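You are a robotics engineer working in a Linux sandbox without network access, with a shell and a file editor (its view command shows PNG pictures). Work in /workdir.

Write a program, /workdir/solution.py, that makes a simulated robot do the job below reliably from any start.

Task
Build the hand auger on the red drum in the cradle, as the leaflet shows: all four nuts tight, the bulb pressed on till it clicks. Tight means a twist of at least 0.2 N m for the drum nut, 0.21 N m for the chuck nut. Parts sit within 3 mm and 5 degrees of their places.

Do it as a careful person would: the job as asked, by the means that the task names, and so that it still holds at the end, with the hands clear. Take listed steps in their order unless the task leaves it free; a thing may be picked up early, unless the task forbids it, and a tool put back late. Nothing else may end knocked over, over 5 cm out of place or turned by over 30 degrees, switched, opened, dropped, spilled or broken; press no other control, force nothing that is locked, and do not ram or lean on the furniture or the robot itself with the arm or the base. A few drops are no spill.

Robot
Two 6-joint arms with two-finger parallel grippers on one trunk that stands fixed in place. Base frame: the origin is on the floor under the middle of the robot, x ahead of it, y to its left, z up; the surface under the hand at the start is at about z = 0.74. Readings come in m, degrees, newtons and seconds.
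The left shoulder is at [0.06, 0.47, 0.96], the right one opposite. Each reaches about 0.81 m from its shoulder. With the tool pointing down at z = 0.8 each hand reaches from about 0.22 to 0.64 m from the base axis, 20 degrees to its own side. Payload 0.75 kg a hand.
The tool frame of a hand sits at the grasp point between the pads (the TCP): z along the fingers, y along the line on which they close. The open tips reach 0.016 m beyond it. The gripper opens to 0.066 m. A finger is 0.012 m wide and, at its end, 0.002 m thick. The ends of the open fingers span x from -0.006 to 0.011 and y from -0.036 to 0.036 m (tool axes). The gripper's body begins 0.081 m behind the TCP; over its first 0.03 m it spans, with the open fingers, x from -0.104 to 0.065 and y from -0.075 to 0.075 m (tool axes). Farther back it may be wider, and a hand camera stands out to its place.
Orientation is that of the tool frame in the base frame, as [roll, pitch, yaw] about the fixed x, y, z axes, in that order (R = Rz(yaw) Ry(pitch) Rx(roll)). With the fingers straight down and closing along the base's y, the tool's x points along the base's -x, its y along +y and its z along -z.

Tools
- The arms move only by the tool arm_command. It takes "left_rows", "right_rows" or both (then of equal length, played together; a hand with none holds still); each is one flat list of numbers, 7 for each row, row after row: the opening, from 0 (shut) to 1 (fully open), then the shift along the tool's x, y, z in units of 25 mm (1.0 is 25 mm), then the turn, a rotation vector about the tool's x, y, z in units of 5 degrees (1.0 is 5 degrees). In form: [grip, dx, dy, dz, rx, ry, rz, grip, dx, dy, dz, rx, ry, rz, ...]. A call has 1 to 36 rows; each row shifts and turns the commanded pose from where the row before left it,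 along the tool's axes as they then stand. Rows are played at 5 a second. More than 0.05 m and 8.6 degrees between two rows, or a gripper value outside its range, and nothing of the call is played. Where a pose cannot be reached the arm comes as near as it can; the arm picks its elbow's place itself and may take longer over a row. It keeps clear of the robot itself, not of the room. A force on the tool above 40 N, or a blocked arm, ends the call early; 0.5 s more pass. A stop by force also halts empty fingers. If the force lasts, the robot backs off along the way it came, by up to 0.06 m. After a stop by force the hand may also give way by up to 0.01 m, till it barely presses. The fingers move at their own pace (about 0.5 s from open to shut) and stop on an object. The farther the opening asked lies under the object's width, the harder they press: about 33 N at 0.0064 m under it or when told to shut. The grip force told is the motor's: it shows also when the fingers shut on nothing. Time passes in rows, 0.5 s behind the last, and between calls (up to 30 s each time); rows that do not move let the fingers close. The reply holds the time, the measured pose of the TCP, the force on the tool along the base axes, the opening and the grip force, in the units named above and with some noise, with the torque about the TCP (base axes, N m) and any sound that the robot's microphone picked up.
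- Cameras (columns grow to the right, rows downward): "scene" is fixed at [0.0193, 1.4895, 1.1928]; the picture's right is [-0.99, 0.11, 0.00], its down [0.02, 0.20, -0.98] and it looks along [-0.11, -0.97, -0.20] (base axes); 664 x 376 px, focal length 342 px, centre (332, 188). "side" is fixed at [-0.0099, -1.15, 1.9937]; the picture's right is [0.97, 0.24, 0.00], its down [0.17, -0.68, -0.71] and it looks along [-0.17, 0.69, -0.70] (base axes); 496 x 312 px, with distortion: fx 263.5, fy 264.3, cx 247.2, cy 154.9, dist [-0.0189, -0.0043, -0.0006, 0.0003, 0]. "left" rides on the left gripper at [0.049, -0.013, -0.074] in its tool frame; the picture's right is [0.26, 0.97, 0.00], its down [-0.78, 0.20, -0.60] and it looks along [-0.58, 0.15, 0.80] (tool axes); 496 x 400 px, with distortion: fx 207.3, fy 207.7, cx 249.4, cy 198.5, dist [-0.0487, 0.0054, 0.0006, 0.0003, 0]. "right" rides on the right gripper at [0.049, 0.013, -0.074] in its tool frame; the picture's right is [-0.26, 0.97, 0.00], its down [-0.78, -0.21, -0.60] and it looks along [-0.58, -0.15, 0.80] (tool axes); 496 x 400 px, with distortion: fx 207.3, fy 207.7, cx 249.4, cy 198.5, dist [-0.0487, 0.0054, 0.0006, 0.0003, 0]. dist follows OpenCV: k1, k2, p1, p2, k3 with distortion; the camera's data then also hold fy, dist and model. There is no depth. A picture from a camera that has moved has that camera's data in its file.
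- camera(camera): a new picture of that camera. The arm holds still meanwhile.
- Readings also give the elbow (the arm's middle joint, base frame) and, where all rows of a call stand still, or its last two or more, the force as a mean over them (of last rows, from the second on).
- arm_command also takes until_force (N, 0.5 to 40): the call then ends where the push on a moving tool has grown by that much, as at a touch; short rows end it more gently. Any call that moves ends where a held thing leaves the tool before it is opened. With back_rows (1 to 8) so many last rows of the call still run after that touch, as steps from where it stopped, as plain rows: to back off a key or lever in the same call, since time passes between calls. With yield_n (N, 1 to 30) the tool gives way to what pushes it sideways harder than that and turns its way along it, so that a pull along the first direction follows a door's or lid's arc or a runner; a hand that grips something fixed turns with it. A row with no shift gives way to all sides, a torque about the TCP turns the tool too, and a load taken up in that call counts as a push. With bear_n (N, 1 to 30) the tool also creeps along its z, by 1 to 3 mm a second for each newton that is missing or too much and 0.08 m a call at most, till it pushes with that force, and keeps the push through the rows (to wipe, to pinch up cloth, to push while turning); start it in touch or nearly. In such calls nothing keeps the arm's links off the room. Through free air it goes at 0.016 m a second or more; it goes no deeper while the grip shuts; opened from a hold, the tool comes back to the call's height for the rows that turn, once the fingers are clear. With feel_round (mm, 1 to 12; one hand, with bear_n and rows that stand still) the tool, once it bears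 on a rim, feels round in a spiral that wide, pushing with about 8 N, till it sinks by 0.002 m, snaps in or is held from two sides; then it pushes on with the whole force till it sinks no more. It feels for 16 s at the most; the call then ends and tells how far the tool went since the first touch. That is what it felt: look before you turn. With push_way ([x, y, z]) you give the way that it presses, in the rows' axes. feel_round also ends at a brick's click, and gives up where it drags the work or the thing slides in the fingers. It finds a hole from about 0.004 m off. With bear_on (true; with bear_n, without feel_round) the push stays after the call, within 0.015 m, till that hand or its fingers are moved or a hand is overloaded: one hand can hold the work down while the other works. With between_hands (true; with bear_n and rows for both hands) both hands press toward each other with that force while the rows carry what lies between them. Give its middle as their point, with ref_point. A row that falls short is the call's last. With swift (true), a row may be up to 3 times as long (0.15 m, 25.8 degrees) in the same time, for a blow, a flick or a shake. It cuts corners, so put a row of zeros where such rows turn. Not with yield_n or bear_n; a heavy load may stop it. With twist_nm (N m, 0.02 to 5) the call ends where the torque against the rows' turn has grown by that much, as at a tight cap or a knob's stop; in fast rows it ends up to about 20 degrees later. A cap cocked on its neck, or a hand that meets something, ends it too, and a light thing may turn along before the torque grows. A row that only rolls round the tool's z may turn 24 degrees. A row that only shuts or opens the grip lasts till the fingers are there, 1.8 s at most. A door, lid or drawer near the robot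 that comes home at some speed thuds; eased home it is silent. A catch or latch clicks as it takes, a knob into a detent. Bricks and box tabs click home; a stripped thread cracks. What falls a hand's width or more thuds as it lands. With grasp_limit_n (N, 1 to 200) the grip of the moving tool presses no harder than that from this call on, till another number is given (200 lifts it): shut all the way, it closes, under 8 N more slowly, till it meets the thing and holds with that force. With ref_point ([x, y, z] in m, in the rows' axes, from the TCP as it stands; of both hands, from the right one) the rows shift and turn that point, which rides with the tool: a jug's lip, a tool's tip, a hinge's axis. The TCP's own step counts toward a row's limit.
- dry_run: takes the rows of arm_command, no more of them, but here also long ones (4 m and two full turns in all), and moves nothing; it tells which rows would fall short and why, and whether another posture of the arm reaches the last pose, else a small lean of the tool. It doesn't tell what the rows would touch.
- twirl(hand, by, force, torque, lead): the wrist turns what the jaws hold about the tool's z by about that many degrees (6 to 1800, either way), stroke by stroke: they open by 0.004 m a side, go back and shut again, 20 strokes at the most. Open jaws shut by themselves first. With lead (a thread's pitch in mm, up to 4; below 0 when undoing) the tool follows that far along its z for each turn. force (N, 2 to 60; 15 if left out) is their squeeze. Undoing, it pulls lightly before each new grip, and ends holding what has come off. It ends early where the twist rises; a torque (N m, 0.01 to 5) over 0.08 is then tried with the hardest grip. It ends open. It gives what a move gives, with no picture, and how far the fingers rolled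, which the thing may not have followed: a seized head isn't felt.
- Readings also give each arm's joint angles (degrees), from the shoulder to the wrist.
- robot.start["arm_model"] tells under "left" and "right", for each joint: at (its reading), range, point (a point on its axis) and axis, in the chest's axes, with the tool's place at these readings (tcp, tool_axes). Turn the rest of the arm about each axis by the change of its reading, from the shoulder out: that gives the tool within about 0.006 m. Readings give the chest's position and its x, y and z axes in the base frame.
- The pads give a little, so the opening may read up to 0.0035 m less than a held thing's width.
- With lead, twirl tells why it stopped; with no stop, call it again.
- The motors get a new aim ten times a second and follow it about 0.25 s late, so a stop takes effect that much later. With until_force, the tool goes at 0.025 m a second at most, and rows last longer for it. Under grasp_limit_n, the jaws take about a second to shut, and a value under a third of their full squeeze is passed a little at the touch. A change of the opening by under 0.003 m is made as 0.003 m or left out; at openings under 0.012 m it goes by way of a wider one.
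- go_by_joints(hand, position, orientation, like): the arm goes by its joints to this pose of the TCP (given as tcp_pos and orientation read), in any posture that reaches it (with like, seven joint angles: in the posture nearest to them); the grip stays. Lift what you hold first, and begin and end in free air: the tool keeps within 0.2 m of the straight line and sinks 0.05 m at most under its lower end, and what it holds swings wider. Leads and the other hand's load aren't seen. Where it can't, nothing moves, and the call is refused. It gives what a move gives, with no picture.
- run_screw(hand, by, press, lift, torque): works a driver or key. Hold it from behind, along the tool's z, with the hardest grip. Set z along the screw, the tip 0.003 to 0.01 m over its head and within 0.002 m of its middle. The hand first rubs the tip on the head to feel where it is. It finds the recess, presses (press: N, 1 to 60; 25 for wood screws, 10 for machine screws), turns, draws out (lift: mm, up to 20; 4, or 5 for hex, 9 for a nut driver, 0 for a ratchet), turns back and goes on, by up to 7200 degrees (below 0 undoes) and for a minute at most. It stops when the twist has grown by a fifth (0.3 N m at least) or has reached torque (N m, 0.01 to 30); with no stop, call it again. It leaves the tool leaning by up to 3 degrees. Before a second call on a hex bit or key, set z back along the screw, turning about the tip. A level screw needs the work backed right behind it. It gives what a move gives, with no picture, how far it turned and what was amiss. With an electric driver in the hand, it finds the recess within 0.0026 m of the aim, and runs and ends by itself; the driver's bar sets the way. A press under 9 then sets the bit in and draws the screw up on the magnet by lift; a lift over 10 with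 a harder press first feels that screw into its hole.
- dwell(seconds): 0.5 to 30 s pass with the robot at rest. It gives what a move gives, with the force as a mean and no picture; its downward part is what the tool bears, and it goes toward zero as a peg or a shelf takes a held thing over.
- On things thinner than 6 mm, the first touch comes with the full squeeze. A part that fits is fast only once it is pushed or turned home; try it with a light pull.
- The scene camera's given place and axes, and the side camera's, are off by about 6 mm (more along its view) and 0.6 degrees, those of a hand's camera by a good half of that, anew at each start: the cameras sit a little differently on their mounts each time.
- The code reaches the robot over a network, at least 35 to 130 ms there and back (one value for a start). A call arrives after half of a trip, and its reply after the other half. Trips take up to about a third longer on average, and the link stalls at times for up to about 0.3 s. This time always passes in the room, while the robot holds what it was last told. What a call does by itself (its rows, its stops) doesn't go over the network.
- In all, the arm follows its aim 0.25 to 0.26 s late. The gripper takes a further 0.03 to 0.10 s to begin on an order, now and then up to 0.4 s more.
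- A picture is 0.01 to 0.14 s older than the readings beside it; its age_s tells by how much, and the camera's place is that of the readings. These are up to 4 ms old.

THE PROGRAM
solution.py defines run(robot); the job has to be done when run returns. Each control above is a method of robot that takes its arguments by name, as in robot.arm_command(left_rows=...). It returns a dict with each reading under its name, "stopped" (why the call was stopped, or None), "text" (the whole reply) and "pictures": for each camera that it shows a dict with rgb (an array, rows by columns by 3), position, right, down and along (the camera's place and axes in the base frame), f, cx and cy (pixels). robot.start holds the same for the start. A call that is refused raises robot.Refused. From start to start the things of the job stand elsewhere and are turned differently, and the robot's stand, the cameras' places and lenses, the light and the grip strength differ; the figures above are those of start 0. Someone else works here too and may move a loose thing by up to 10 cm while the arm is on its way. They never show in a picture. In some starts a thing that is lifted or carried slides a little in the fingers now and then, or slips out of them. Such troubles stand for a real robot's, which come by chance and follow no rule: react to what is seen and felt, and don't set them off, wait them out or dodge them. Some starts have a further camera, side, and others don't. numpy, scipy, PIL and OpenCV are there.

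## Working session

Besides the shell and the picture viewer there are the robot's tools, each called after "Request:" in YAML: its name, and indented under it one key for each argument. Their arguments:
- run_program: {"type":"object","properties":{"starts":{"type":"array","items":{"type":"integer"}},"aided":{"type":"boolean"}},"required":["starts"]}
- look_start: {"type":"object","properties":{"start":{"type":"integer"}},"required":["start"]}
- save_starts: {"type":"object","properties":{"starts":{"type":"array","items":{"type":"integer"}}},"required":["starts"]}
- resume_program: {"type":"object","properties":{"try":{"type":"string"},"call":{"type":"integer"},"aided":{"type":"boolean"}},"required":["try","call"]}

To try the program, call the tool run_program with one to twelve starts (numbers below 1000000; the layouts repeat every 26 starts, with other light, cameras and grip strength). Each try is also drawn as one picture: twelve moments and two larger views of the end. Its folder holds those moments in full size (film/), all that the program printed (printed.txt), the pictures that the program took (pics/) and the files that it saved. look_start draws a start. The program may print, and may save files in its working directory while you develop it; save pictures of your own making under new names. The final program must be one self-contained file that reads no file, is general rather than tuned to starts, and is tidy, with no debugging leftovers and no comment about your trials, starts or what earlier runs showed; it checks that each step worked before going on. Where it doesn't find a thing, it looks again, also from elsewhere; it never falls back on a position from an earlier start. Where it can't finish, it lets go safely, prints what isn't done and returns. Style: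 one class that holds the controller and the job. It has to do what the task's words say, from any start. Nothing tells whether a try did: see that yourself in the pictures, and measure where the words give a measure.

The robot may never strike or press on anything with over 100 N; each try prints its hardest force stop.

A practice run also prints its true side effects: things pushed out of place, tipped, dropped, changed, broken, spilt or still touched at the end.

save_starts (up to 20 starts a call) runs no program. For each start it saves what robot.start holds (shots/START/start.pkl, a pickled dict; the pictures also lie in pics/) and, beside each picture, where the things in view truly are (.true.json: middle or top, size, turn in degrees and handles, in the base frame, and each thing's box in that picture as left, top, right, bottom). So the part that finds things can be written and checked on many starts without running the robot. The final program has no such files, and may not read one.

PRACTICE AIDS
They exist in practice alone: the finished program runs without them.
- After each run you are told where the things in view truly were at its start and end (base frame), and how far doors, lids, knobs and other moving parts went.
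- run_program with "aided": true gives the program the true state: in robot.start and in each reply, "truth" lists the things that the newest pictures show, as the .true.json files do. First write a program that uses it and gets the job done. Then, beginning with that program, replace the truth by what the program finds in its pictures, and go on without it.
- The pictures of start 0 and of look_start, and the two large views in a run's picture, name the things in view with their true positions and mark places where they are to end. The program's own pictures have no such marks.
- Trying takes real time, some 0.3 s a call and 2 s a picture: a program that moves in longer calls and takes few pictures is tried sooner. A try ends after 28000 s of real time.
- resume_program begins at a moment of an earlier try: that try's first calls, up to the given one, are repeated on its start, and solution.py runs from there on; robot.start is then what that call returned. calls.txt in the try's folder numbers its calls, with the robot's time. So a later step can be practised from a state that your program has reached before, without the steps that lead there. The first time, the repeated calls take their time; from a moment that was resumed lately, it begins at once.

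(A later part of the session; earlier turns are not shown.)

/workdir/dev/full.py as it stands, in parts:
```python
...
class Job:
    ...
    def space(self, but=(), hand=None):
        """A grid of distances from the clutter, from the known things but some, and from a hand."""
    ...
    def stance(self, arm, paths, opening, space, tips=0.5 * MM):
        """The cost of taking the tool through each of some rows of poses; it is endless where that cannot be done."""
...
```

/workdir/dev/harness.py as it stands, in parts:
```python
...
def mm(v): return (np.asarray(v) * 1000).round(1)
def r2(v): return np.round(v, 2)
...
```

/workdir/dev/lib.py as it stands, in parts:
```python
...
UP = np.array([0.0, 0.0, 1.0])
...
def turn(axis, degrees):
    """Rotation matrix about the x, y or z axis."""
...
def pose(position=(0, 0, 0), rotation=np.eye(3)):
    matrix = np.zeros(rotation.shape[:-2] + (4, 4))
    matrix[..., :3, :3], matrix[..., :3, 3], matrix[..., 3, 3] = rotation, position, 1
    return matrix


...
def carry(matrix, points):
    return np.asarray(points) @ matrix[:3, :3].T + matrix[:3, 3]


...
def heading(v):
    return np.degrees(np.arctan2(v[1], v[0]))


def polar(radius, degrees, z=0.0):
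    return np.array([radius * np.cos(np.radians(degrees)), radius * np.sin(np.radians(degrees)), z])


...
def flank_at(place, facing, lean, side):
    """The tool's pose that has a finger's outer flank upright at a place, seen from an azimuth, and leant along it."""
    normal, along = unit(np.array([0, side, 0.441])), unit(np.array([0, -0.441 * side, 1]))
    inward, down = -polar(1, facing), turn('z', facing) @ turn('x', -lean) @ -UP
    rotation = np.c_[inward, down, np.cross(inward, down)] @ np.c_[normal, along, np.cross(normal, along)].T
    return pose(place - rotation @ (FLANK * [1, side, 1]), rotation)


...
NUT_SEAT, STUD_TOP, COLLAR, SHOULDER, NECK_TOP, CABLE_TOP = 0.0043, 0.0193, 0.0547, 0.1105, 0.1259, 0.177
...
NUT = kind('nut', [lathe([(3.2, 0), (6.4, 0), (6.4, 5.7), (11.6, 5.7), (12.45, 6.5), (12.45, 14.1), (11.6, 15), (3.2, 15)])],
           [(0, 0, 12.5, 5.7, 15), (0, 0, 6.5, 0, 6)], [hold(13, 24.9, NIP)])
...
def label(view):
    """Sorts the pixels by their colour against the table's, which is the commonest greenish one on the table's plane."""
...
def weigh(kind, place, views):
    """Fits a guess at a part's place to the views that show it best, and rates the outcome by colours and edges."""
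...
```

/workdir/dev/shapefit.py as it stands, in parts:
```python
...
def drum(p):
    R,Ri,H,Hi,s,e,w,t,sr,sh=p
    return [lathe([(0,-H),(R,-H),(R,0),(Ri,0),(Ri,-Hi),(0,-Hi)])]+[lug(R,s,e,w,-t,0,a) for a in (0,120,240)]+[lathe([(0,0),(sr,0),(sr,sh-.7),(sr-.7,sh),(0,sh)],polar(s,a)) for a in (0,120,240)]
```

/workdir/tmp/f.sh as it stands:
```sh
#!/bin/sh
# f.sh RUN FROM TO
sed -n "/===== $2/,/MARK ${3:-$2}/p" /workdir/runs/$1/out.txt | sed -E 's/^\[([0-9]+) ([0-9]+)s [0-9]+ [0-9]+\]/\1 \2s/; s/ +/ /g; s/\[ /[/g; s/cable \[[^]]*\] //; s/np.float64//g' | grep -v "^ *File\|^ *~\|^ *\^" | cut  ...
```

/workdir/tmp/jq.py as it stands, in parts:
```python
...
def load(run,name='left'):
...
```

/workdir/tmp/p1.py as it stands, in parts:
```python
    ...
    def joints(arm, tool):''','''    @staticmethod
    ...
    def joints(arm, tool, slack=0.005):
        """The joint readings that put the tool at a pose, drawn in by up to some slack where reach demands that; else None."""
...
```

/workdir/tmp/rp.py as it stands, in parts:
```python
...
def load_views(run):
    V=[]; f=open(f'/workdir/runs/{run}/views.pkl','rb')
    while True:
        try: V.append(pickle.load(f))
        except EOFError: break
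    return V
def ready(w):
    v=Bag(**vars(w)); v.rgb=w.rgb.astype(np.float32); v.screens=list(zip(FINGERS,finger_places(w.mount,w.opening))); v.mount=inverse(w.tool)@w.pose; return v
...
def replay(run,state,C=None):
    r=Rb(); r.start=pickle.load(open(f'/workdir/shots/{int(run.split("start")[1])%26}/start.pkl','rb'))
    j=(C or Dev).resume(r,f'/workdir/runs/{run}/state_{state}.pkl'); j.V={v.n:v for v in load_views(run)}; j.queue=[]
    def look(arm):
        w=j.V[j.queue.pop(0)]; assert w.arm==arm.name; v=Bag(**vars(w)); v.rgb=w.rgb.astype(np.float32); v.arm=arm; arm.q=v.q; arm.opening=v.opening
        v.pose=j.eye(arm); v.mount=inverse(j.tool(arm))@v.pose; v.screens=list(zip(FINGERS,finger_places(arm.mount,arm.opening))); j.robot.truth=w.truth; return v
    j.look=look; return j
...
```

```bash
cd /workdir; sed -i "s/^        rolled=/        if not tw: continue\n        rolled=/" tmp/nt.py; python tmp/nt.py $(ls runs | grep "^049") 2>&1 | cut -c1-170; sh tmp/f.sh 049_start42 09 09 200 | grep -v inspect | head -40
```

```text
049 31 0 G26 deep  left 0 [33. 6.] z 814 D -7 -19 n 4 med 0.20 max 0.36 open 21.6 21.6 21.6 23.6
049 31 1 G26 deep  left 0 [94. 67.] z 814 D 6 -18 n 3 med 0.14 max 0.31 open 23.6 21.6 20.8
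049 31 2 G26 deep  left 0 [ -87. -114.] z 814 D -3 -20 n 3 med 0.22 max 0.34 open 23.6 22.8 22.8
049 33 0 G34 deep  left 8 [-28. -46.] z 814 D -2 -28 n 4 med 0.24 max 0.31 open 23.5 23.3 23.3 23.5
049 33 1 G34 deep  left 0 [96. 69.] z 814 D -7 -29 n 3 med 0.33 max 0.42 open 23.3 23.5 23.5
049 33 2 G34 deep  left 0 [ -89. -116.] z 814 D -10 -29 n 3 med 0.29 max 0.37 open 23.5 23.5 21.2
049 34 0 G30 push  left 32 [ -79. -106.] z 814 D -4 -29 n 5 med 0.23 max 0.32 open 23.4 23.4 23.4 23.4 23.8
049 34 1 G30 deep  left 0 [96. 69.] z 814 D -8 -26 n 3 med 0.31 max 0.41 open 23.4 23.8 23.8
049 34 2 G30 deep  right 25 [74. 47.] z 814 D -5 -31 n 4 med 0.26 max 0.37 open 23.4 23.8 23.8 23.8
049 41 0 G26 push  left 32 [ -79. -106.] z 814 D -4 -29 n 7 med 0.20 max 0.33 open 23.6 23.6 23.6 23.6 23.6 23.6 23.6
049 41 1 G26 deep  left 0 [96. 69.] z 814 D -16 -25 n 3 med 0.26 max 0.39 open 23.6 23.6 21.5
049 41 2 G26 deep  left 0 [ -89. -116.] z 814 D -10 -27 n 3 med 0.22 max 0.35 open 23.2 21.6 23.6
049 42 0 G34 push  left 45 [-73. -85.] z 814 D -9 -26 n 7 med 0.15 max 0.37 open 23.3 22.7 23.1 23.3 23.1 22.3 23.3
049 42 1 G34 deep  left 0 [96. 69.] z 814 D 138 -28 n 9 med 0.06 max 0.38 open 23.5 23.5 23.7 23.5 23.3 23.5 23.5 23.5 23.1
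049 42 2 G34 deep  right 25 [74. 47.] z 814 D -8 -30 n 4 med 0.23 max 0.34 open 23.5 23.5 23.5 23.5
049 46 0 G28 push  left 45 [-74. -89.] z 815 D -131 143 n 7 med 0.14 max 0.29 open 23.8 23.5 23.5 23.5 23.5 23.5 23.5
049 46 1 G28 deep  left 25 [-47. -74.] z 814 D -6 -34 n 7 med 0.19 max 0.31 open 23.8 23.8 23.5 23.5 23.5 23.5 23.5
049 46 2 G28 deep  right 0 [-67. -94.] z 814 D -7 -24 n 3 med 0.23 max 0.32 open 23.5 23.5 23.5
049 55 0 G31 push  left 45 [-74. -92.] z 814 D -12 -24 n 4 med 0.20 max 0.42 open 23.4 22.4 22.2 23.4
049 55 1 G31 deep  left 0 [103. 76.] z 814 D -7 -30 n 5 med 0.14 max 0.32 open 23.3 21.8 21.6 21.7 22.1
049 55 2 G31 deep  right 0 [-67. -94.] z 814 D -9 -23 n 3 med 0.20 max 0.39 open 23.2 21.6 23.6
480 991s ===== 09fasten_nut nut
480 991s plan pinch 1.03 left 0 [96. 69.]
480 991s plan pinch 0.89 left 0 [93. 66.]
500 1022s wrench [0.03 -0.06 -0.06 -0.02 0.06 0.07] idle [-0.07 -0.03] 0.0235
514 1038s wrench [0.06 -0.1 0.05 -0.01 0.08 0.02] idle [-0.07 -0.03] 0.0235
528 1052s wrench [0.09 0.06 0. 0.02 0.05 0.04] idle [-0.07 -0.03] 0.0237
532 1057s plan roll right [160.94 52. -1. ]
551 1129s plan pinch 1.03 left 0 [96. 69.]
551 1129s plan pinch 0.89 left 0 [93. 66.]
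572 1161s wrench [0.05 0.05 0.04 0.06 -0.08 0.14] idle [-0.04 -0.1 ] 0.0235
585 1175s wrench [0.02 0.03 0.06 0.03 -0.05 0.07] idle [-0.04 -0.1 ] 0.0233
600 1190s wrench [0.09 -0.05 0.06 0.07 -0.03 0.05] idle [-0.04 -0.1 ] 0.0235
604 1196s plan roll right [160.94 52. -1. ]
623 1267s plan pinch 1.03 left 0 [96. 69.]
623 1267s plan pinch 0.89 left 0 [93. 66.]
641 1297s wrench [0.31 0.27 0.38] idle [-0.09 -0.06] 0.0235
651 1308s wrench [0.27 0.03 0.38] idle [-0.09 -0.06] 0.0235
666 1323s wrench [0.26 0.17 0.32 0.34 0.09 0.17] idle [-0.09 -0.06] 0.0231
668 1326s MARK 09
```

```bash
cd /workdir; grep -n "stopped\|short" runs/049_start42/out.txt | cut -c1-200; sh tmp/f.sh 049_start42 06 06 200 | tail -8; cat tmp/lg.py; python tmp/lg.py 049_start42 $(grep "plan roll right" runs/049_start42/out.txt | head -1 | sed -E 's/^\[([0-9]+).*/\1/' | awk '{print $1+3, $1+14}') | cut -c1-200; python - <<'E'
import pickle
s=pickle.load(open('/workdir/shots/0/start.pkl','rb'))
for j in s['arm_model']['left']['joints'] if isinstance(s['arm_model']['left'],dict) and 'joints' in s['arm_model']['left'] else []: print(j['range'])
E
```

```text
99:  [332] stopped: stopped in row 20 (right hand): the force on the tool passed its limit at 40 N (the readings are fro
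100:  [337] stopped: stopped in row 23 (right hand): the force on the tool passed its limit at 40 N (the readings are fro
311 654s inspect [-0.1 0.2 -0.2] [0.1 0.1 -1.5] part [-0. 0. 0.1] [0. 0.2 -0. ] [0.76 0. 0.72]
318 665s lower [-0.4 -0.1 -0.8] -> [-0.4 -0.7 -2.4] foot z 9.7 F [-3.3, -4.7, 7.5]
324 680s inspect [-1.5 0.7 0. ] [-0. 0.2 -1.3] [0.89 0.81 0.91] seat 10.5 ([0.485, 0.122, 0.82], -56.0, 0)
324 680s plan roll right [160.94 52. -1. ]
328 693s inspect [-0.4 0.2 0.5] [0.1 0.3 -1.3] [0.61 0. 0.83] seat 10.2 ([0.485, 0.122, 0.82], -56.0, 0)
 [332] stopped: stopped in row 20 (right hand): the force on the tool passed its limit at 40 N (the readings are fro
 [337] stopped: stopped in row 23 (right hand): the force on the tool passed its limit at 40 N (the readings are fro
339 731s MARK 06
import pickle, sys
L=pickle.load(open(f'/workdir/runs/{sys.argv[1]}/log.pkl','rb'))
for e in L:
    if int(sys.argv[2])<=e['n']<=int(sys.argv[3]):
        r=e['r']; kw=e['kw']
        if e['name']=='camera': print(e['n'],'camera',kw['camera']); continue
        a='right' if 'right_rows' in kw else 'left'
        print(e['n'],a[0],len(kw[a+'_rows'])//7,*[r.get(a+k) for k in ('_tcp_pos','_orientation','_force','_ft_torque','_opening','_joint angles')],(r['stopped'] or '')[:20])
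327 r 2 [0.4769, 0.1426, 0.84] [-158.1, 50.7, -112.0] [2.7, 4.9, 3.3] [-0.23, 0.17, -0.2] 0.0 [59.9, 64.7, 0.0, 40.1, -35.6, 27.4, 27.1] 
328 camera right
329 r 5 [0.4771, 0.1445, 0.8144] [-157.9, 50.9, -111.6] [-9.1, -20.9, 5.8] [0.17, 0.03, 0.1] 0.0 [60.0, 67.9, 0.0, 38.9, -38.3, 25.5, 29.9] 
330 r 2 [0.4779, 0.1438, 0.8155] [-157.6, 50.7, -111.7] [-8.2, -17.6, 3.2] [0.19, -0.13, 0.18] 0.0 [60.0, 68.0, 0.0, 38.5, -38.4, 26.2, 30.0] 
331 r 2 [0.4782, 0.1433, 0.8152] [-157.2, 50.5, -111.4] [-4.7, -11.8, 3.0] [0.17, -0.09, 0.14] 0.0 [60.0, 68.0, 0.0, 38.5, -38.5, 26.4, 29.8] 
332 r 34 [0.4774, 0.1104, 0.779] [-157.9, 47.8, -112.8] [9.3, 17.7, -9.8] [-0.16, 0.06, -0.21] 0.0 [58.6, 64.6, 0.0, 51.4, -48.4, 21.1, 40.5] stopped in row 20 (r
333 r 36 [0.4779, 0.1304, 0.8052] [-157.9, 49.3, -111.4] [2.6, 6.2, -4.5] [-0.19, 0.13, -0.18] 0.0 [59.2, 65.6, 0.0, 44.7, -40.0, 23.6, 31.2] 
334 r 10 [0.4813, 0.1273, 0.7984] [-158.1, 48.8, -112.0] [-18.6, -20.1, 3.5] [0.25, -0.34, 0.12] 0.0 [58.8, 66.4, 0.0, 44.2, -39.6, 23.8, 30.9] 
335 r 36 [0.473, 0.1326, 0.8004] [-158.3, 48.9, -111.6] [4.4, 6.2, -6.9] [0.14, 0.03, 0.07] 0.0 [59.6, 66.1, 0.0, 44.4, -39.6, 23.9, 31.1] 
336 r 9 [0.4815, 0.1279, 0.7976] [-157.8, 48.7, -111.7] [-18.2, -19.6, 3.4] [0.21, -0.34, 0.17] 0.0 [58.9, 66.6, 0.0, 43.8, -39.6, 23.9, 30.7] 
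337 r 36 [0.4786, 0.1145, 0.7817] [-158.4, 47.3, -112.7] [8.2, 16.2, -7.0] [-0.14, 0.12, -0.18] 0.0 [58.5, 65.3, 0.0, 48.9, -43.3, 22.3, 34.9] stopped in row 23 (r
338 r 5 [0.4706, 0.134, 0.8039] [-158.2, 50.0, -111.8] [5.4, 11.1, -6.4] [0.18, -0.02, 0.09] 0.0 [60.0, 65.3, 0.0, 45.9, -43.1, 22.8, 35.3] 
```

```bash
cd /workdir; for r in runs/049*; do echo $r; grep -m8 "locate\|MARK 00\|drum e" $r/out.txt | sed -n '1,/MARK 00/p' | sed -E 's/ +/ /g' | cut -c1-130; done 2>&1 | head -70
```

```text
runs/049_start31
[44 57s 59 6] drum e[11. 16. 0.] (array([437.2, 166. , 803.4]), np.float64(1.51)) 3
[44 57s 189 35] locate 12 coil 0.60 e[ 6. 18. -2.] | cover 0.84 e[ 7. 12. 1.] | nut 0.54 e[10. 12. 1.] | nut 0.51 e[13. 14. 1.] | 
[74 152s 420 77] locate 12 coil 0.62 e[ 1. -1. -3.] | cover 0.89 e[ 3. -1. -1.] | nut 0.92 e[ 0. 1. -1.] | nut 0.83 e[-2. 1. 1.] |
[74 152s 421 77] MARK 00
runs/049_start33
[44 56s 63 8] drum e[-1. 10. 1.] (array([474.6, 109.9, 803.8]), np.float64(2.07)) 2
[44 56s 203 38] locate 12 coil 0.51 e[-1. 13. -6.] | cover 0.68 e[-5. 3. 1.] | nut 0.84 e[ 9. 21. -3.] | nut 0.51 e[ 2. 23. 1.] | 
[70 115s 445 86] locate 24 coil 0.54 e[-1. 13. -4.] | cover 0.74 e[-5. 4. 0.] | nut 0.78 e[ 8. 21. -2.] | nut 0.58 e[ 3. 23. 0.] |
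[100 208s 651 128] locate 12 coil 0.60 e[-2. -2. -3.] | cover 0.89 e[-5. -2. -0.] | nut 0.89 e[-4. 0. 1.] | nut 0.87 e[-4. -0. 2.]
[100 208s 652 129] MARK 00
runs/049_start34
[44 57s 58 7] drum e[ 4. -3. 0.] (array([480.2, 97. , 803.1]), np.float64(0.46)) 2
[44 57s 200 38] locate 12 coil 0.34 NONE | cover 0.77 e[ 5. -5. -1.] | nut 0.54 e[ 7. -4. -2.] | nut 0.40 NONE | nut 0.40 NONE | r
[70 116s 442 86] locate 24 coil 0.54 e[ 8. 0. -4.] | cover 0.76 e[ 7. -4. 0.] | nut 0.69 e[ 7. -4. -2.] | nut 0.35 NONE | nut 0.35
[100 212s 672 132] locate 12 coil 0.32 NONE | cover 0.89 e[ 2. -2. -0.] | nut 0.75 e[ 2. -0. -2.] | nut 0.72 e[ 3. -0. -1.] | nut 
[125 270s 815 184] locate 24 coil 0.58 e[ 3. 0. -3.] | cover 0.88 e[ 3. -2. 0.] | nut 0.90 e[ 2. -0. -1.] | nut 0.83 e[4. 0. 1.] |
[125 270s 815 184] MARK 00
runs/049_start36
[60 73s 74 7] drum e[ 1. -0. 0.] (array([ 476.8, -100.5, 803.1]), np.float64(0.58)) 2
[60 73s 226 40] locate 12 coil 0.41 e[ 7. -8. -4.] | cover 0.57 e[ -0. -19. 4.] | nut 0.76 e[ 4. -2. 0.] | nut 0.64 e[ 4. -2. -0.]
[86 133s 464 87] locate 24 coil 0.51 e[ 6. -8. -4.] | cover 0.55 e[ 1. -14. 3.] | nut 0.68 e[ 4. -0. 1.] | nut 0.61 e[ 3. -4. 0.] 
[112 195s 699 147] locate 36 coil 0.51 e[ 6. -8. -4.] | cover 0.61 e[ -1. -16. -6.] | nut 0.74 e[ 4. -2. -2.] | nut 0.74 e[ 4. -2.
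[142 292s 894 195] locate 12 coil 0.68 e[-4. 5. -1.] | cover 0.93 e[-2. 1. 2.] | nut 0.91 e[-1. 2. -1.] | nut 0.87 e[ 0. 2. -1.] |
[142 292s 895 195] MARK 00
runs/049_start38
[44 57s 61 6] drum e[-16. -7. 0.] (array([460.5, 93.3, 803.3]), np.float64(-1.06)) 2
[44 57s 214 40] locate 12 coil 0.66 e[-9. -9. -3.] | cover 0.86 e[-10. -6. 2.] | nut 0.67 e[ 2. -11. 5.] | nut 0.61 e[-11. -6. 1.]
[74 151s 442 81] locate 12 coil 0.67 e[-1. 5. -3.] | cover 0.91 e[-3. 4. -0.] | nut 0.90 e[4. 4. 2.] | nut 0.88 e[ 1. 4. -2.] | nu
[74 151s 443 81] MARK 00
runs/049_start40
[44 58s 58 7] drum e[-8. 28. 0.] (array([518. , 227.9, 803.5]), np.float64(4.45)) 1
[44 58s 194 37] locate 12 coil 0.39 NONE | cover 0.54 e[-11. 9. 4.] | nut 0.60 e[10. 8. -6.] | nut 0.46 e[12. 13. -0.] | nut 0.44 
[70 116s 441 87] locate 24 coil 0.40 NONE | cover 0.57 e[-11. 9. 4.] | nut 0.78 e[10. 8. -6.] | nut 0.58 e[6. 8. 0.] | nut 0.49 e[
[96 178s 671 146] locate 36 coil 0.40 NONE | cover 0.62 e[-9. 13. -0.] | nut 0.74 e[ 9. 8. -0.] | nut 0.65 e[ 5. 11. -1.] | nut 0.
[148 283s 867 189] locate 12 coil 0.36 NONE | cover 0.54 e[-9. 9. 4.] | nut 0.51 e[-12. 15. 0.] | nut 0.55 e[-7. 18. -2.] | nut 0.
[174 343s 1001 241] locate 24 coil 0.39 NONE | cover 0.56 e[-9. 10. 4.] | nut 0.78 e[-7. 18. -2.] | nut 0.55 e[-12. 15. 1.] | nut 
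[200 405s 1132 303] locate 36 coil 0.39 NONE | cover 0.63 e[-9. 11. 2.] | nut 0.84 e[-6. 18. -3.] | nut 0.48 e[-13. 15. 0.] | nut 
[252 510s 1225 341] locate 12 coil 0.64 e[ 0. -1. -6.] | cover 0.87 e[ 1. 1. -0.] | nut 0.43 e[-1. 3. -0.] | nut 0.33 NONE | nut 0
runs/049_start41
[44 58s 62 6] drum e[-8. -1. 0.] (array([467.4, 98.7, 803.4]), np.float64(-0.95)) 3
[44 58s 198 37] locate 12 coil 0.65 e[-5. -3. -2.] | cover 0.92 e[-3. -1. 4.] | nut 0.81 e[-6. 0. 0.] | nut 0.78 e[-6. 2. -0.] | n
[74 154s 433 81] locate 12 coil 0.66 e[ 1. 2. -2.] | cover 0.95 e[ 1. -1. 1.] | nut 0.95 e[2. 1. 0.] | nut 0.93 e[ 1. 1. -0.] | nu
[99 211s 643 130] locate 24 coil 0.67 e[ 1. 1. -0.] | cover 0.94 e[ 0. -1. 1.] | nut 0.95 e[ 2. 1. -1.] | nut 0.95 e[3. 1. 0.] | n
[99 211s 643 130] MARK 00
runs/049_start42
[44 56s 58 6] drum e[ 4. 13. 0.] (array([530.5, 62.9, 803.1]), np.float64(1.6)) 2
[44 56s 196 35] locate 12 coil 0.68 e[ 1. 15. -2.] | cover 0.85 e[ 4. 11. 2.] | nut 0.67 e[-9. 4. -2.] | nut 0.57 e[-10. 2. -2.] |
[73 148s 428 78] locate 12 coil 0.69 e[-1. 7. -2.] | cover 0.91 e[1. 3. 0.] | nut 0.87 e[6. 6. 1.] | nut 0.79 e[ 5. 8. -0.] | nut 
[73 148s 429 78] MARK 00
runs/049_start46
[44 57s 57 5] drum e[ 4. -2. 0.] (array([480.2, -2.3, 803.2]), np.float64(1.21)) 2
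[44 57s 197 36] locate 12 coil 0.58 e[ 3. -1. -4.] | cover 0.67 e[ 4. -5. -3.] | nut 0.63 e[ 5. -2. 3.] | nut 0.54 e[11. -3. -3.] 
[73 154s 429 79] locate 12 coil 0.64 e[ 2. -7. -3.] | cover 0.91 e[ 2. -8. 1.] | nut 0.89 e[ 1. -6. 0.] | nut 0.86 e[-5. -6. 1.] |
[73 154s 430 79] MARK 00
runs/049_start55
[44 56s 54 5] drum e[5. 0. 0.] (array([481.3, 0.5, 803.1]), np.float64(2.89)) 2
[44 56s 210 39] locate 12 coil 0.47 e[ 3. 1. -5.] | cover 0.62 e[-4. -4. 0.] | nut 0.73 e[3. 5. 6.] tilt4 | nut 0.65 e[2. 4. 2.] |
[70 116s 456 88] locate 24 coil 0.51 e[ 2. 1. -6.] | cover 0.59 e[ 0. -2. 1.] | nut 0.80 e[ 3. 2. -1.] tilt4 | nut 0.66 e[2. 3. 2.
[96 177s 695 149] locate 36 coil 0.52 e[ 4. 0. -6.] | cover 0.62 e[-0. -2. 2.] | nut 0.77 e[2. 3. 3.] | nut 0.73 e[3. 3. 2.] tilt4
[125 272s 895 199] locate 12 coil 0.66 e[ 2. -3. -3.] | cover 0.93 e[ 2. -4. 2.] | nut 0.95 e[ 3. -3. -1.] | nut 0.74 e[ 1. -2. 1.
[125 272s 895 199] MARK 00
```

```bash
cd /workdir; sh tmp/f.sh 049_start36 02 02 170 | head -22; n=$(grep -m1 "stopped" runs/049_start36/out.txt | sed -E 's/^ *\[([0-9]+).*/\1/'); python tmp/lg.py 049_start36 $((n-4)) $((n+4)) | cut -c1-200
```

```text
142 292s ===== 02seat_coil coil
146 331s find coil moved [0. 1. 1.] 0.61 e[-4. 6. 0.]
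146 331s plan coil [576. 149. 740.] left cost 1.37 hold 0 tilt 50 az 35 direct
148 336s confirm True [-0.2 -1.5 0. ] [0.74] e[-4. 4. 0.]
150 338s confirm True [-1.6 -1.3 -0.7] [0.6 0.68] e[-6. 3. -1.]
154 342s grasp 1.8 0.84 open 0.0054 33.0 lean [-0.5 -0.8] e[-5. 3. -1.]
 [155] stopped: stopped in row 14 (left hand): the force on the tool passed its limit at 40 N (the readings are from
 [156] stopped: stopped in row 6 (left hand): the force on the tool passed its limit at 40 N (the readings are from 
 [157] stopped: stopped in row 3 (left hand): the force on the tool passed its limit at 40 N (the readings are from 
157 349s TROUBLE the arm does not get where it should ['seat_coil', 'present', 'bring', 'bring', 'travel']
157 349s recover ['coil', None]
 [158] stopped: stopped in row 5 (left hand): the force on the tool passed its limit at 40 N (the readings are from 
 [159] stopped: stopped in row 5 (left hand): the force on the tool passed its limit at 40 N (the readings are from 
 [160] stopped: stopped in row 4 (left hand): the force on the tool passed its limit at 40 N (the readings are from 
162 357s lower [0.7 -0.2 0.9] -> [-2.1 1.2 -39.9] foot z -32.3 F [4.2, -6.2, 0.0]
170 372s find coil moved [12. 12. 1.] 0.62 e[-4. 5. 0.]
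170 372s plan coil [586. 158. 740.] left cost 1.37 hold 0 tilt 50 az 35 direct
172 376s confirm True [0.2 -0.9 -0.9] [0.65] e[-4. 4. -1.]
174 378s confirm True [-1.2 -1.2 0.5] [0.67 0.78] e[-5. 3. -0.]
179 384s grasp 0.8 0.84 open 0.0054 32.8 lean [-0.2 -0.3] e[-4. 4. 0.]
 [180] stopped: stopped in row 13 (left hand): the force on the tool passed its limit at 40 N (the readings are from
 [181] stopped: stopped in row 7 (left hand): the force on the tool passed its limit at 40 N (the readings are from 
151 l 2 [0.5685, 0.1349, 0.9178] [-175.5, 48.6, -142.0] [-9.6, 12.5, 0.6] [0.0, 0.02, 0.03] 0.0175 [47.4, 50.1, 0.0, 50.8, -49.9, 74.8, 95.3] 
152 l 4 [0.5686, 0.1347, 0.9179] [-174.9, 48.8, -141.4] [-1.1, 0.4, 3.4] [0.0, 0.21, 0.15] 0.0054 [47.5, 50.2, 0.0, 50.8, -50.1, 74.8, 95.8] 
153 l 7 [0.5703, 0.1339, 0.9408] [-175.8, 49.1, -142.0] [8.3, -7.2, -16.2] [-0.15, -0.16, -0.27] 0.0054 [47.5, 50.0, 0.0, 46.8, -49.7, 77.9, 92.2] 
154 camera left
155 l 25 [0.5591, 0.087, 1.0435] [179.3, 44.7, -164.6] [-10.1, 11.6, -8.2] [-0.22, -0.02, -0.17] 0.0054 [49.2, 50.2, 0.0, 24.6, -40.0, 84.6, 61.2] stopped in row 14 (l
156 l 18 [0.5567, 0.0753, 1.0292] [177.4, 43.4, -169.8] [0.1, 0.1, -3.1] [-0.13, 0.1, -0.01] 0.0054 [49.7, 50.6, 0.0, 25.8, -38.4, 82.7, 58.7] stopped in row 6 (le
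157 l 16 [0.5559, 0.0759, 1.0046] [175.3, 42.2, -170.7] [-2.0, 2.6, -3.2] [0.05, -0.03, 0.13] 0.0054 [49.7, 51.0, 0.0, 29.5, -38.5, 81.4, 60.4] stopped in row 3 (le
158 l 7 [0.5642, 0.0978, 0.9747] [177.0, 44.4, -160.4] [-18.9, 21.0, -10.2] [-0.22, -0.22, -0.19] 0.0054 [48.7, 51.1, 0.0, 35.9, -42.7, 80.1, 72.2] stopped in row 5 (le
159 l 5 [0.5666, 0.1181, 0.9424] [178.0, 46.7, -152.7] [-14.6, 16.2, -8.6] [-0.19, -0.09, -0.11] 0.0054 [48.1, 51.3, 0.0, 42.9, -46.6, 78.5, 83.0] stopped in row 5 (le
```

```bash
cd /workdir; cat tmp/bv.py; cat tmp/rp.py; python tmp/bv.py 049_start38 1.0 269 271 273 275 279 293
```

```text
exec(open('/workdir/tmp/rp.py').read())
V={v.n:v for v in load_views(sys.argv[1])}; sc=float(sys.argv[2])
sheet([believed(V[int(n)],sc) for n in sys.argv[3:]],'/workdir/tmp/v.png',int(3/sc+.01))
import sys; sys.path[:0]=['/workdir/tmp','/workdir/dev']
exec(open('/workdir/dev/full.py').read()+open('/workdir/dev/harness.py').read())
from dbg import overlay, sheet
from tt import *
def load_views(run):
    V=[]; f=open(f'/workdir/runs/{run}/views.pkl','rb')
    while True:
        try: V.append(pickle.load(f))
        except EOFError: break
    return V
def ready(w):
    v=Bag(**vars(w)); v.rgb=w.rgb.astype(np.float32); v.screens=list(zip(FINGERS,finger_places(w.mount,w.opening))); v.mount=inverse(w.tool)@w.pose; return v
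class Rb:
    Refused=Exception
def replay(run,state,C=None):
    r=Rb(); r.start=pickle.load(open(f'/workdir/shots/{int(run.split("start")[1])%26}/start.pkl','rb'))
    j=(C or Dev).resume(r,f'/workdir/runs/{run}/state_{state}.pkl'); j.V={v.n:v for v in load_views(run)}; j.queue=[]
    def look(arm):
        w=j.V[j.queue.pop(0)]; assert w.arm==arm.name; v=Bag(**vars(w)); v.rgb=w.rgb.astype(np.float32); v.arm=arm; arm.q=v.q; arm.opening=v.opening
        v.pose=j.eye(arm); v.mount=inverse(j.tool(arm))@v.pose; v.screens=list(zip(FINGERS,finger_places(arm.mount,arm.opening))); j.robot.truth=w.truth; return v
    j.look=look; return j
def arm_of(j,n): return next(a for a in j.arms if a.name==j.V[n].arm)
LAST={}
_fit=fit
def fit(layout,*a,**k):
    r=_fit(layout,*a,**k); r.items=layout(r.x); return r
def show(items,scale=480,label=None,margin=15):
    out=[]
    for v in {id(i[0]):i[0] for i in items}.values():
        out.append(overlay(v,[contour(*i) for i in items if i[0] is v],scale,margin,label=label))
    return out
def believed(w,scale=1.0):
    v=ready(w); it=[]
    for n,p in w.things:
        if not (w.held and n==w.held[0] and n!='nut'): it.append((KINDS[n].shape,inverse(v.pose)@p))
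    if w.held: it.append((KINDS[w.held[0]].shape,inverse(v.mount)@w.held[1]))
    return overlay(v,[contour(v,s,p,v.screens+[o for o in it if o[1] is not p]) for s,p in it],scale,label=f'{w.n} {w.tag}')
def gauged(i):
    run=rundir(i).split('/')[-1]; d=pickle.load(open(rundir(i)+'/state_gauged.pkl','rb'))[1]; V=load_views(run)
    j=Job.__new__(Job)
    for v in V:
        a=next(a for a in d['arms'] if a.name==v.arm); v.rgb=v.rgb.astype(np.float32); v.arm=a; v.pose=j.eye(a,v.q); v.mount=inverse(j.tool(a,v.q))@v.pose
        v.screens=list(zip(FINGERS,finger_places(a.mount,v.opening)))
    return V,d
PAL=np.array([(0,0,0),(150,200,150),(60,110,160),(0,0,255),(0,230,255),(90,40,40),(255,255,255)],np.uint8)
def lab_img(v): return cv2.rotate(PAL[v.labels],cv2.ROTATE_180)Traceback (most recent call last):
  File "/workdir/tmp/bv.py", line 1, in <module>
    exec(open('/workdir/tmp/rp.py').read())
    ~~~~^^^^^^^^^^^^^^^^^^^^^^^^^^^^^^^^^^^
  File "<string>", line 2, in <module>
  File "<string>", line 6, in <module>
    from ._support_alternative_backends import *
    from scipy._lib._array_api import (
        is_cupy, is_jax, scipy_namespace_for, SCIPY_ARRAY_API
    )
    from scipy._lib.array_api_compat import (
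    ...<11 lines>...
    )
    from numpy import *  # noqa: F403  # pyright: ignore[reportWildcardImportFromLibrary]
    ^^^^^^^^^^^^^^^^^^^
  File "<frozen importlib._bootstrap>", line 1418, in _handle_fromlist
  File "<frozen importlib._bootstrap>", line 1420, in _handle_fromlist
    import numpy.f2py as f2py
    from . import diagnose, f2py2e
    from . import (
    ...<8 lines>...
    )
    from .crackfortran import markoutercomma
    from pathlib import Path
    from ._local import *
    import ntpath
  File "<frozen importlib._bootstrap>", line 1360, in _find_and_load
  File "<frozen importlib._bootstrap>", line 1331, in _find_and_load_unlocked
  File "<frozen importlib._bootstrap>", line 935, in _load_unlocked
  File "<frozen importlib._bootstrap>", line 1176, in exec_module
  File "<frozen ntpath>", line 172, in <module>
  File "/workdir/tmp/nt.py", line 3, in <module>
    L=pickle.load(open(f'/workdir/runs/{run}/log.pkl','rb')); out=open(f'/workdir/runs/{run}/out.txt').read()
                  ~~~~^^^^^^^^^^^^^^^^^^^^^^^^^^^^^^^^^^^^^
FileNotFoundError: [Errno 2] No such file or directory: '/workdir/runs/1.0/log.pkl'
```

```bash
cd /workdir; mv tmp/nt.py tmp/nuts.py; rm -rf tmp/__pycache__/nt.*; python tmp/bv.py 049_start38 1.0 268 270 273 275 279 293 2>&1 | tail -3
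```

```text
    sheet([believed(V[int(n)],sc) for n in sys.argv[3:]],'/workdir/tmp/v.png',int(3/sc+.01))
                    ~^^^^^^^^
KeyError: 268
```

View /workdir/tmp/v.png

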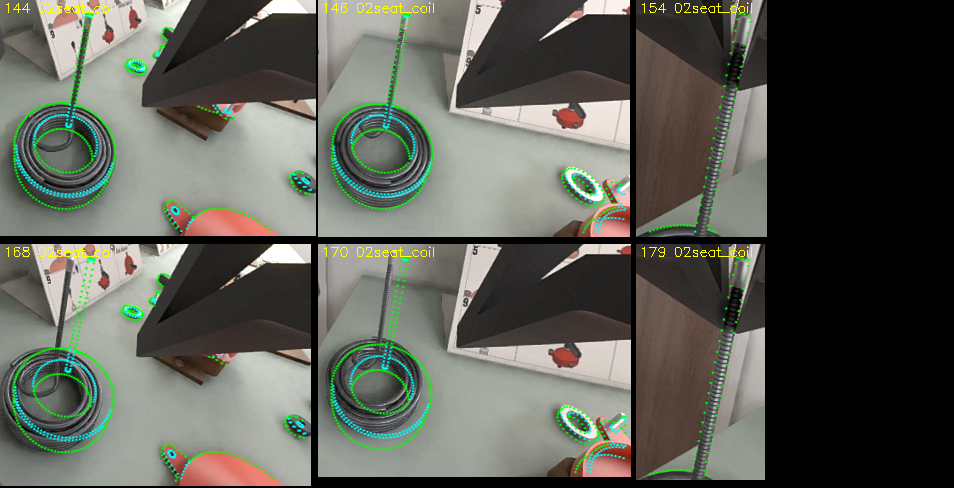

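```bash
cd /workdir; sed -i 's/^sheet(.*/ns=[n for n in V if int(sys.argv[3])<=n<=int(sys.argv[4])] if len(sys.argv)==5 else map(int,sys.argv[3:])\nsheet([believed(V[n],sc) for n in ns],"\/workdir\/tmp\/v.png",int(3\/sc+.01))/' tmp/bv.py; python tmp/bv.py 049_start38 1.0 267 293 2>&1 | tail -3
```

```text
(no output)
```

View /workdir/tmp/v.png

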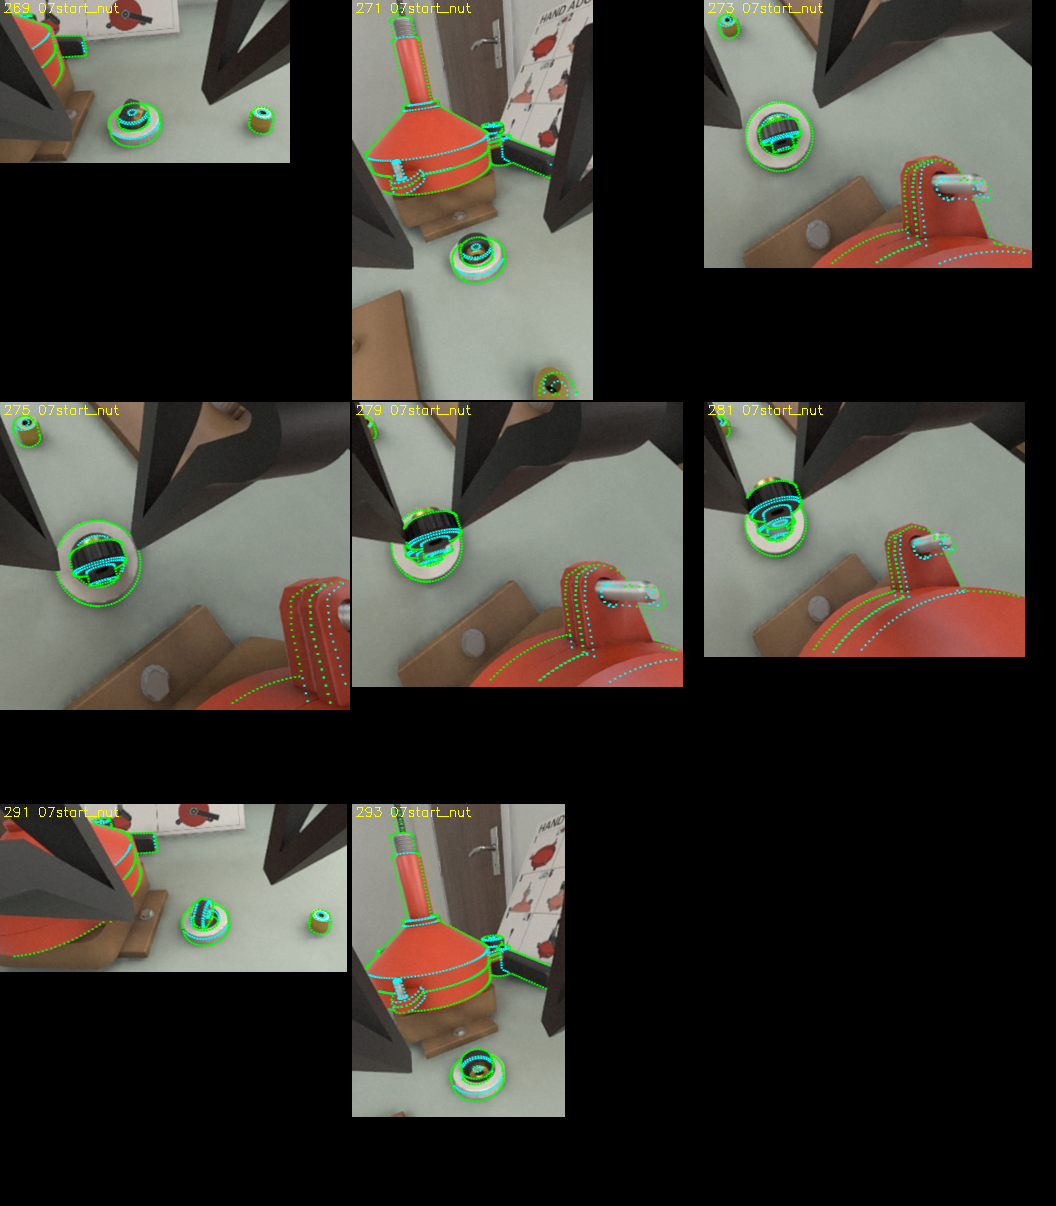

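```bash
cd /workdir; grep -l "slipped out\|left the tool" runs/*/out.txt runs/*/printed.txt 2>/dev/null | tr '\n' ' '; echo; grep -h "slipped out" runs/*/out.txt | cut -c1-160 | head; grep -c "grasp [0-9]\{2\}\.\|grasp [4-9]\." runs/04[6-9]*/out.txt | tr '\n' ' '
cat > tmp/fl.py <<'E'
exec(open('/workdir/tmp/rp.py').read())
V={v.n:v for v in load_views('049_start38')}
for ns,later in (((269,271),273),((291,293),293),((273,275),275)):
    views=[ready(V[n]) for n in ns]
    for v in views: label(v)
    p=[p for n,p in V[later].things if n=='nut' and p[2,2]<.9][0]
    flip=pose(UP*.0103)@pose(rotation=turn('y',180))@pose(-UP*.0103)
    for q in (p,p@flip,p@pose(UP*.0103)@pose(rotation=turn('x',180))@pose(-UP*.0103)):
        f=weigh(NUT,q,views); print(ns,r2(f.rating),r2(f.colour),r2(f.scores),r2(f.place[:3,2]),mm(f.place[:3,3]))
E
python tmp/fl.py
```

```text
runs/041_start0/out.txt runs/042_start0/out.txt runs/046_start7/out.txt runs/047_start15/out.txt runs/047_start18/out.txt runs/047_start5/out.txt runs/048_start26/out.txt runs/048_start28/out.txt runs/048_start35/out.txt runs/048_start39/out.txt runs/049_start33/out.txt runs/049_start41/out.txt runs/049_start46/out.txt 
    raise Trouble(f'the {thing.kind.name} slipped out of the fingers')
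<run_path>.Trouble: the bulb slipped out of the fingers
    raise Trouble(f'the {thing.kind.name} slipped out of the fingers')
<run_path>.Trouble: the bulb slipped out of the fingers
[638 1269s 1852 186] TROUBLE the chuck slipped out of the fingers ['slide_on', 'present', 'fetch', 'pick', 'line', 'follow', 'drive', 'play']
[146 340s 795 143] TROUBLE the coil slipped out of the fingers ['seat_coil', 'present', 'bring', 'bring', 'travel', 'follow', 'drive', 'play']
[146 350s 781 157] TROUBLE the coil slipped out of the fingers ['seat_coil', 'present', 'fetch', 'pick', 'lift', 'follow', 'drive', 'play']
[108 257s 504 87] TROUBLE the coil slipped out of the fingers ['seat_coil', 'present', 'fetch', 'pick', 'lift', 'follow', 'drive', 'play']
runs/046_start0/out.txt:0 runs/046_start13/out.txt:0 runs/046_start15/out.txt:0 runs/046_start18/out.txt:0 runs/046_start20/out.txt:0 runs/046_start7/out.txt:0 runs/047_start0/out.txt:0 runs/047_start15/out.txt:0 runs/047_start16/out.txt:0 runs/047_start18/out.txt:0 runs/047_start5/out.txt:0 runs/047_start6/out.txt:0 runs/048_start26/out.txt:0 runs/048_start28/out.txt:0 runs/048_start29/out.txt:0 runs/048_start35/out.txt:0 runs/048_start39/out.txt:0 runs/048_start6/out.txt:0 runs/049_start31/out.txt:0 runs/049_start33/out.txt:2 runs/049_start34/out.txt:4 runs/049_start36/out.txt:0 runs/049_start38/out.txt:1 runs/049_start40/out.txt:0 runs/049_start41/out.txt:0 runs/049_start42/out.txt:9 runs/049_start46/out.txt:0 runs/049_start55/out.txt:7 (269, 271) 0.47 0.3 [0.59 0.88] [-0.25 -0.97  0.03] [471.3  -9.8 754.6]
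(269, 271) 0.43 0.31 [0.83 0.5 ] [ 0.32  0.95 -0.03] [465.2 -29.8 755.6]
(269, 271) 0.44 0.31 [0.85 0.49] [ 0.28  0.96 -0.03] [465.6 -30.  755.6]
(291, 293) 0.49 0.34 [0.78 0.67] [-0.26 -0.96 -0.07] [474.2  -6.5 755.3]
(291, 293) 0.46 0.26 [0.73 0.78] [0.27 0.96 0.09] [468.8 -26.2 753.5]
(291, 293) 0.45 0.26 [0.71 0.8 ] [0.27 0.96 0.09] [468.8 -26.2 753.6]
(273, 275) 0.53 0.51 [0.65 0.64] [-0.3  -0.95 -0.07] [473.3  -9.1 758.2]
(273, 275) 0.35 0.21 [0.54 0.65] [0.32 0.95 0.04] [467.  -28.9 758.2]
(273, 275) 0.36 0.21 [0.59 0.65] [0.32 0.95 0.03] [466.9 -29.  758.1]
```

```bash
cd /workdir; grep -h "slipped out\|left the tool" runs/04[6-9]*/out.txt | cut -c1-130 | sed -E 's/row [0-9]+/row/; s/\[[0-9]+\]//' | sort | uniq -c | sort -rn | head -8; grep -l "slipped out" runs/04[6-9]*/out.txt; for r in 33 34 42 55; do echo $r; grep -B1 "grasp [0-9]\{2\}\.\|grasp [4-9]\." runs/049_start$r/out.txt | grep "grasp [0-9]\{2\}\.\|grasp [4-9]\." | sed -E 's/ +/ /g' | cut -c1-110 | head -4; done
sed -i "1a COLOURS['nut']=np.float32((0,0,0,0,1,1,.45))" tmp/fl.py; python tmp/fl.py
```

```text
      9    stopped: stopped in row (left hand): the held thing left the tool; the commanded pose is now the measured o
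      6    stopped: stopped in row (left hand): the held thing left the tool; the commanded pose is now the measured one
      2 <run_path>.Trouble: the bulb slipped out of the fingers
      2     raise Trouble(f'the {thing.kind.name} slipped out of the fingers')
      1 [638 1269s 1852 186] TROUBLE the chuck slipped out of the fingers ['slide_on', 'present', 'fetch', 'pick', 'line', 'follow', 'driv
      1 [146 350s 781 157] TROUBLE the coil slipped out of the fingers ['seat_coil', 'present', 'fetch', 'pick', 'lift', 'follow', 'drive'
      1 [146 340s 795 143] TROUBLE the coil slipped out of the fingers ['seat_coil', 'present', 'bring', 'bring', 'travel', 'follow', 'dri
      1 [108 257s 504 87] TROUBLE the coil slipped out of the fingers ['seat_coil', 'present', 'fetch', 'pick', 'lift', 'follow', 'drive',
runs/046_start7/out.txt
runs/048_start35/out.txt
runs/049_start33/out.txt
runs/049_start41/out.txt
runs/049_start46/out.txt
33
[630 1344s 1766 261] grasp 6.3 0.79 open 0.0378 33.2 lean [-0.3 4. ] up4 e[-5. 1. 9.] tilt6 yaw 120 119.0
[655 1402s 1810 274] grasp 4.4 0.77 open 0.0378 32.7 lean [ 0.3 -2.1] e[-6. -4. 2.] yaw -108 -111.0
34
[140 328s 873 194] grasp 24.2 0.52 open 0.0056 29.0 lean [-1.3 1.4] e[ 2. -1. -14.]
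[172 402s 985 219] grasp 28.3 0.43 open 0.0241 29.1 lean [ 6. -21.8] up23 e[ 3. -9. 56.] tilt35 yaw -114 165.0
[174 407s 1001 222] grasp 23.5 0.35 open 0.0241 28.9 lean [ 2.3 -20.5] up21 e[ 1. -11. 53.] tilt33 yaw -122 15
[177 421s 1020 225] grasp 15.8 0.53 open 0.0241 28.9 lean [12. 8.1] up15 e[-0. 1. 25.] tilt12 yaw -1 -87.0
42
[85 197s 479 87] grasp 14.5 0.64 open 0.0055 32.6 lean [-4.2 1. ] up4 e[ 2. 7. -12.]
[107 230s 514 92] grasp 32.2 0.69 open 0.0055 32.5 lean [3.9 0.6] up4 e[ -8. 8. -28.]
[130 265s 549 95] grasp 11.5 0.62 open 0.0055 33.4 lean [ 6.3 -0.3] up6 e[-7. 8. -7.]
[134 272s 561 97] grasp 28.6 0.81 open 0.0055 32.8 lean [-2.6 2.4] up4 e[ 6. 4. -28.] tilt4
55
[190 455s 1062 237] grasp 6.5 0.85 open 0.0239 29.8 lean [ 4.5 -3.3] up6 e[ 2. -1. 11.] tilt6 yaw -123 152.0
[192 457s 1066 238] grasp 4.6 0.81 open 0.0239 30.3 lean [0.2 0.1] e[ 2. -1. 2.] yaw -115 155.0
[636 1383s 1848 293] grasp 6.9 0.66 open 0.038 29.9 lean [-2.1 6. ] up6 e[ 1. 1. 14.] tilt7 yaw 120 118.0
[638 1386s 1853 295] grasp 12.3 0.64 open 0.038 29.7 lean [0. 0.7] e[0. 1. 3.] yaw 132 118.0
(269, 271) 0.61 0.59 [0.59 0.88] [-0.25 -0.97  0.03] [471.3  -9.8 754.6]
(269, 271) 0.59 0.61 [0.83 0.5 ] [ 0.32  0.95 -0.03] [465.2 -29.8 755.6]
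(269, 271) 0.59 0.61 [0.85 0.49] [ 0.28  0.96 -0.03] [465.6 -30.  755.6]
(291, 293) 0.59 0.55 [0.78 0.67] [-0.26 -0.96 -0.07] [474.2  -6.5 755.3]
(291, 293) 0.62 0.59 [0.73 0.78] [0.27 0.96 0.09] [468.8 -26.2 753.5]
(291, 293) 0.62 0.59 [0.71 0.8 ] [0.27 0.96 0.09] [468.8 -26.2 753.6]
(273, 275) 0.47 0.4 [0.65 0.64] [-0.3  -0.95 -0.07] [473.3  -9.1 758.2]
(273, 275) 0.4 0.3 [0.54 0.65] [0.32 0.95 0.04] [467.  -28.9 758.2]
(273, 275) 0.41 0.3 [0.59 0.65] [0.32 0.95 0.03] [466.9 -29.  758.1]
```

```bash
cd /workdir; cat tmp/ed.py; cat > tmp/pr.py <<'E'
exec(open('/workdir/tmp/rp.py').read())
for run in sys.argv[1:]:
  j=replay(run,'07',Dev)
  for k in range(3):
    thing=j.parts[2+k]; top=carry(j.drum.place,[*thing.seat[:2,3],STUD_TOP]); outward=heading(top-j.drum.place[:3,3])
    ways=list(product(outward+np.arange(-70,71,5),(-56,-52,-48,-44,-40,-35,-30,30,35,40,44,48,52,56),(1,-1)))
    paths=np.array([[flank_at(top+polar(NUT.width/2,f)+polar(a,f-90),f,l,s) for a in np.sign(l)*np.array([-.011,.015])] for f,l,s in ways])
    for arm in j.arms:
        c=j.stance(arm,paths,0,j.space([thing])); c2=c+[3*abs(np.cos(np.radians(f-heading(top-arm.shoulder))))+abs(abs(l)-48)/20 for f,l,_ in ways]
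        print(run,k,arm.name,*[(round(c2[i],1),round(ways[i][0]-outward),ways[i][1],ways[i][2],j.joints(arm,paths[i,1])[1:5].round().astype(int).tolist()) for i in np.argsort(c2)[:2] if c2[i]<np.inf])
E
python tmp/pr.py 049_start42 049_start46 049_start55 049_start41 | sed 's/np.float64//g'
```

```text
def sub(path, a, b, new):
    path='/workdir/dev/'+path; s=open(path).read(); i=s.index(a); k=s.index(b,i+1) if b else len(s)
    open(path,'w').write(s[:i]+new+s[k:])
def rep(path,a,b,n=1):
    path='/workdir/dev/'+path; s=open(path).read(); assert a in s,(path,a); open(path,'w').write(s.replace(a,b) if n==0 else s.replace(a,b,n))
049_start42 0 left ((2.4), 50, 48, 1, [65, 42, -56, 41]) ((2.6), 55, 44, 1, [64, 44, -50, 40])
049_start42 0 right
049_start42 1 left ((3.1), -60, 30, -1, [37, 91, -54, 31]) ((3.6), -55, 30, -1, [36, 94, -54, 26])
049_start42 1 right ((3.7), 40, 52, -1, [67, 40, -38, 25]) ((4.0), 45, 48, -1, [67, 39, -25, 26])
049_start42 2 left ((1.6), -20, -48, 1, [53, 66, 62, 33]) ((1.7), -20, -48, -1, [53, 67, 62, 33])
049_start42 2 right ((3.1), 60, -30, 1, [48, 70, 39, 36]) ((3.3), 55, -30, 1, [47, 72, 36, 32])
049_start46 0 left ((2.2), 45, 48, 1, [67, 40, -49, 43]) ((2.2), 50, 48, 1, [63, 47, -50, 37])
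049_start46 0 right ((2.2), -45, -48, 1, [63, 47, 57, 39]) ((2.2), -45, -44, -1, [65, 42, 50, 43])
049_start46 1 left ((3.8), -60, 30, -1, [37, 93, -47, 27]) ((3.9), -25, -44, 1, [56, 59, -42, 88])
049_start46 1 right ((1.6), 25, 48, -1, [56, 61, -61, 35]) ((1.7), 25, 44, -1, [57, 58, -52, 38])
049_start46 2 left ((1.6), -25, -48, 1, [58, 57, 62, 37]) ((1.6), -25, -48, -1, [58, 58, 63, 37])
049_start46 2 right ((3.7), 30, 44, -1, [57, 58, 45, 89]) ((3.8), 25, 48, -1, [57, 60, 49, 88])
049_start55 0 left ((2.0), 45, 48, 1, [65, 43, -53, 42]) ((2.2), 45, 48, -1, [65, 43, -53, 42])
049_start55 0 right ((2.1), -45, -48, -1, [65, 44, 56, 42]) ((2.2), -45, -48, 1, [65, 44, 56, 42])
049_start55 1 left ((3.7), -25, -48, 1, [58, 57, -47, 91]) ((3.8), -35, -35, 1, [55, 58, -37, 88])
049_start55 1 right ((1.6), 25, 48, -1, [57, 60, -60, 36]) ((1.6), 25, 44, -1, [58, 57, -52, 39])
049_start55 2 left ((1.6), -25, -48, 1, [57, 59, 61, 37]) ((1.7), -25, -48, -1, [57, 59, 61, 37])
049_start55 2 right ((3.7), 25, 48, -1, [58, 58, 49, 91]) ((3.8), 40, 30, -1, [54, 58, 36, 86])
049_start41 0 left ((2.3), 40, 48, 1, [56, 62, -66, 49]) ((2.4), 45, 48, 1, [53, 67, -69, 44])
049_start41 0 right
049_start41 1 left ((2.8), -40, -48, -1, [56, 61, -38, 104]) ((2.9), -45, -44, -1, [56, 60, -34, 103])
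049_start41 1 right
049_start41 2 left ((1.7), -20, -48, 1, [43, 88, 78, 33]) ((1.8), -20, -48, -1, [43, 88, 78, 33])
049_start41 2 right ((4.4), 55, -30, 1, [46, 75, 26, 25]) ((4.4), 5, 48, -1, [59, 55, 54, 70])
```

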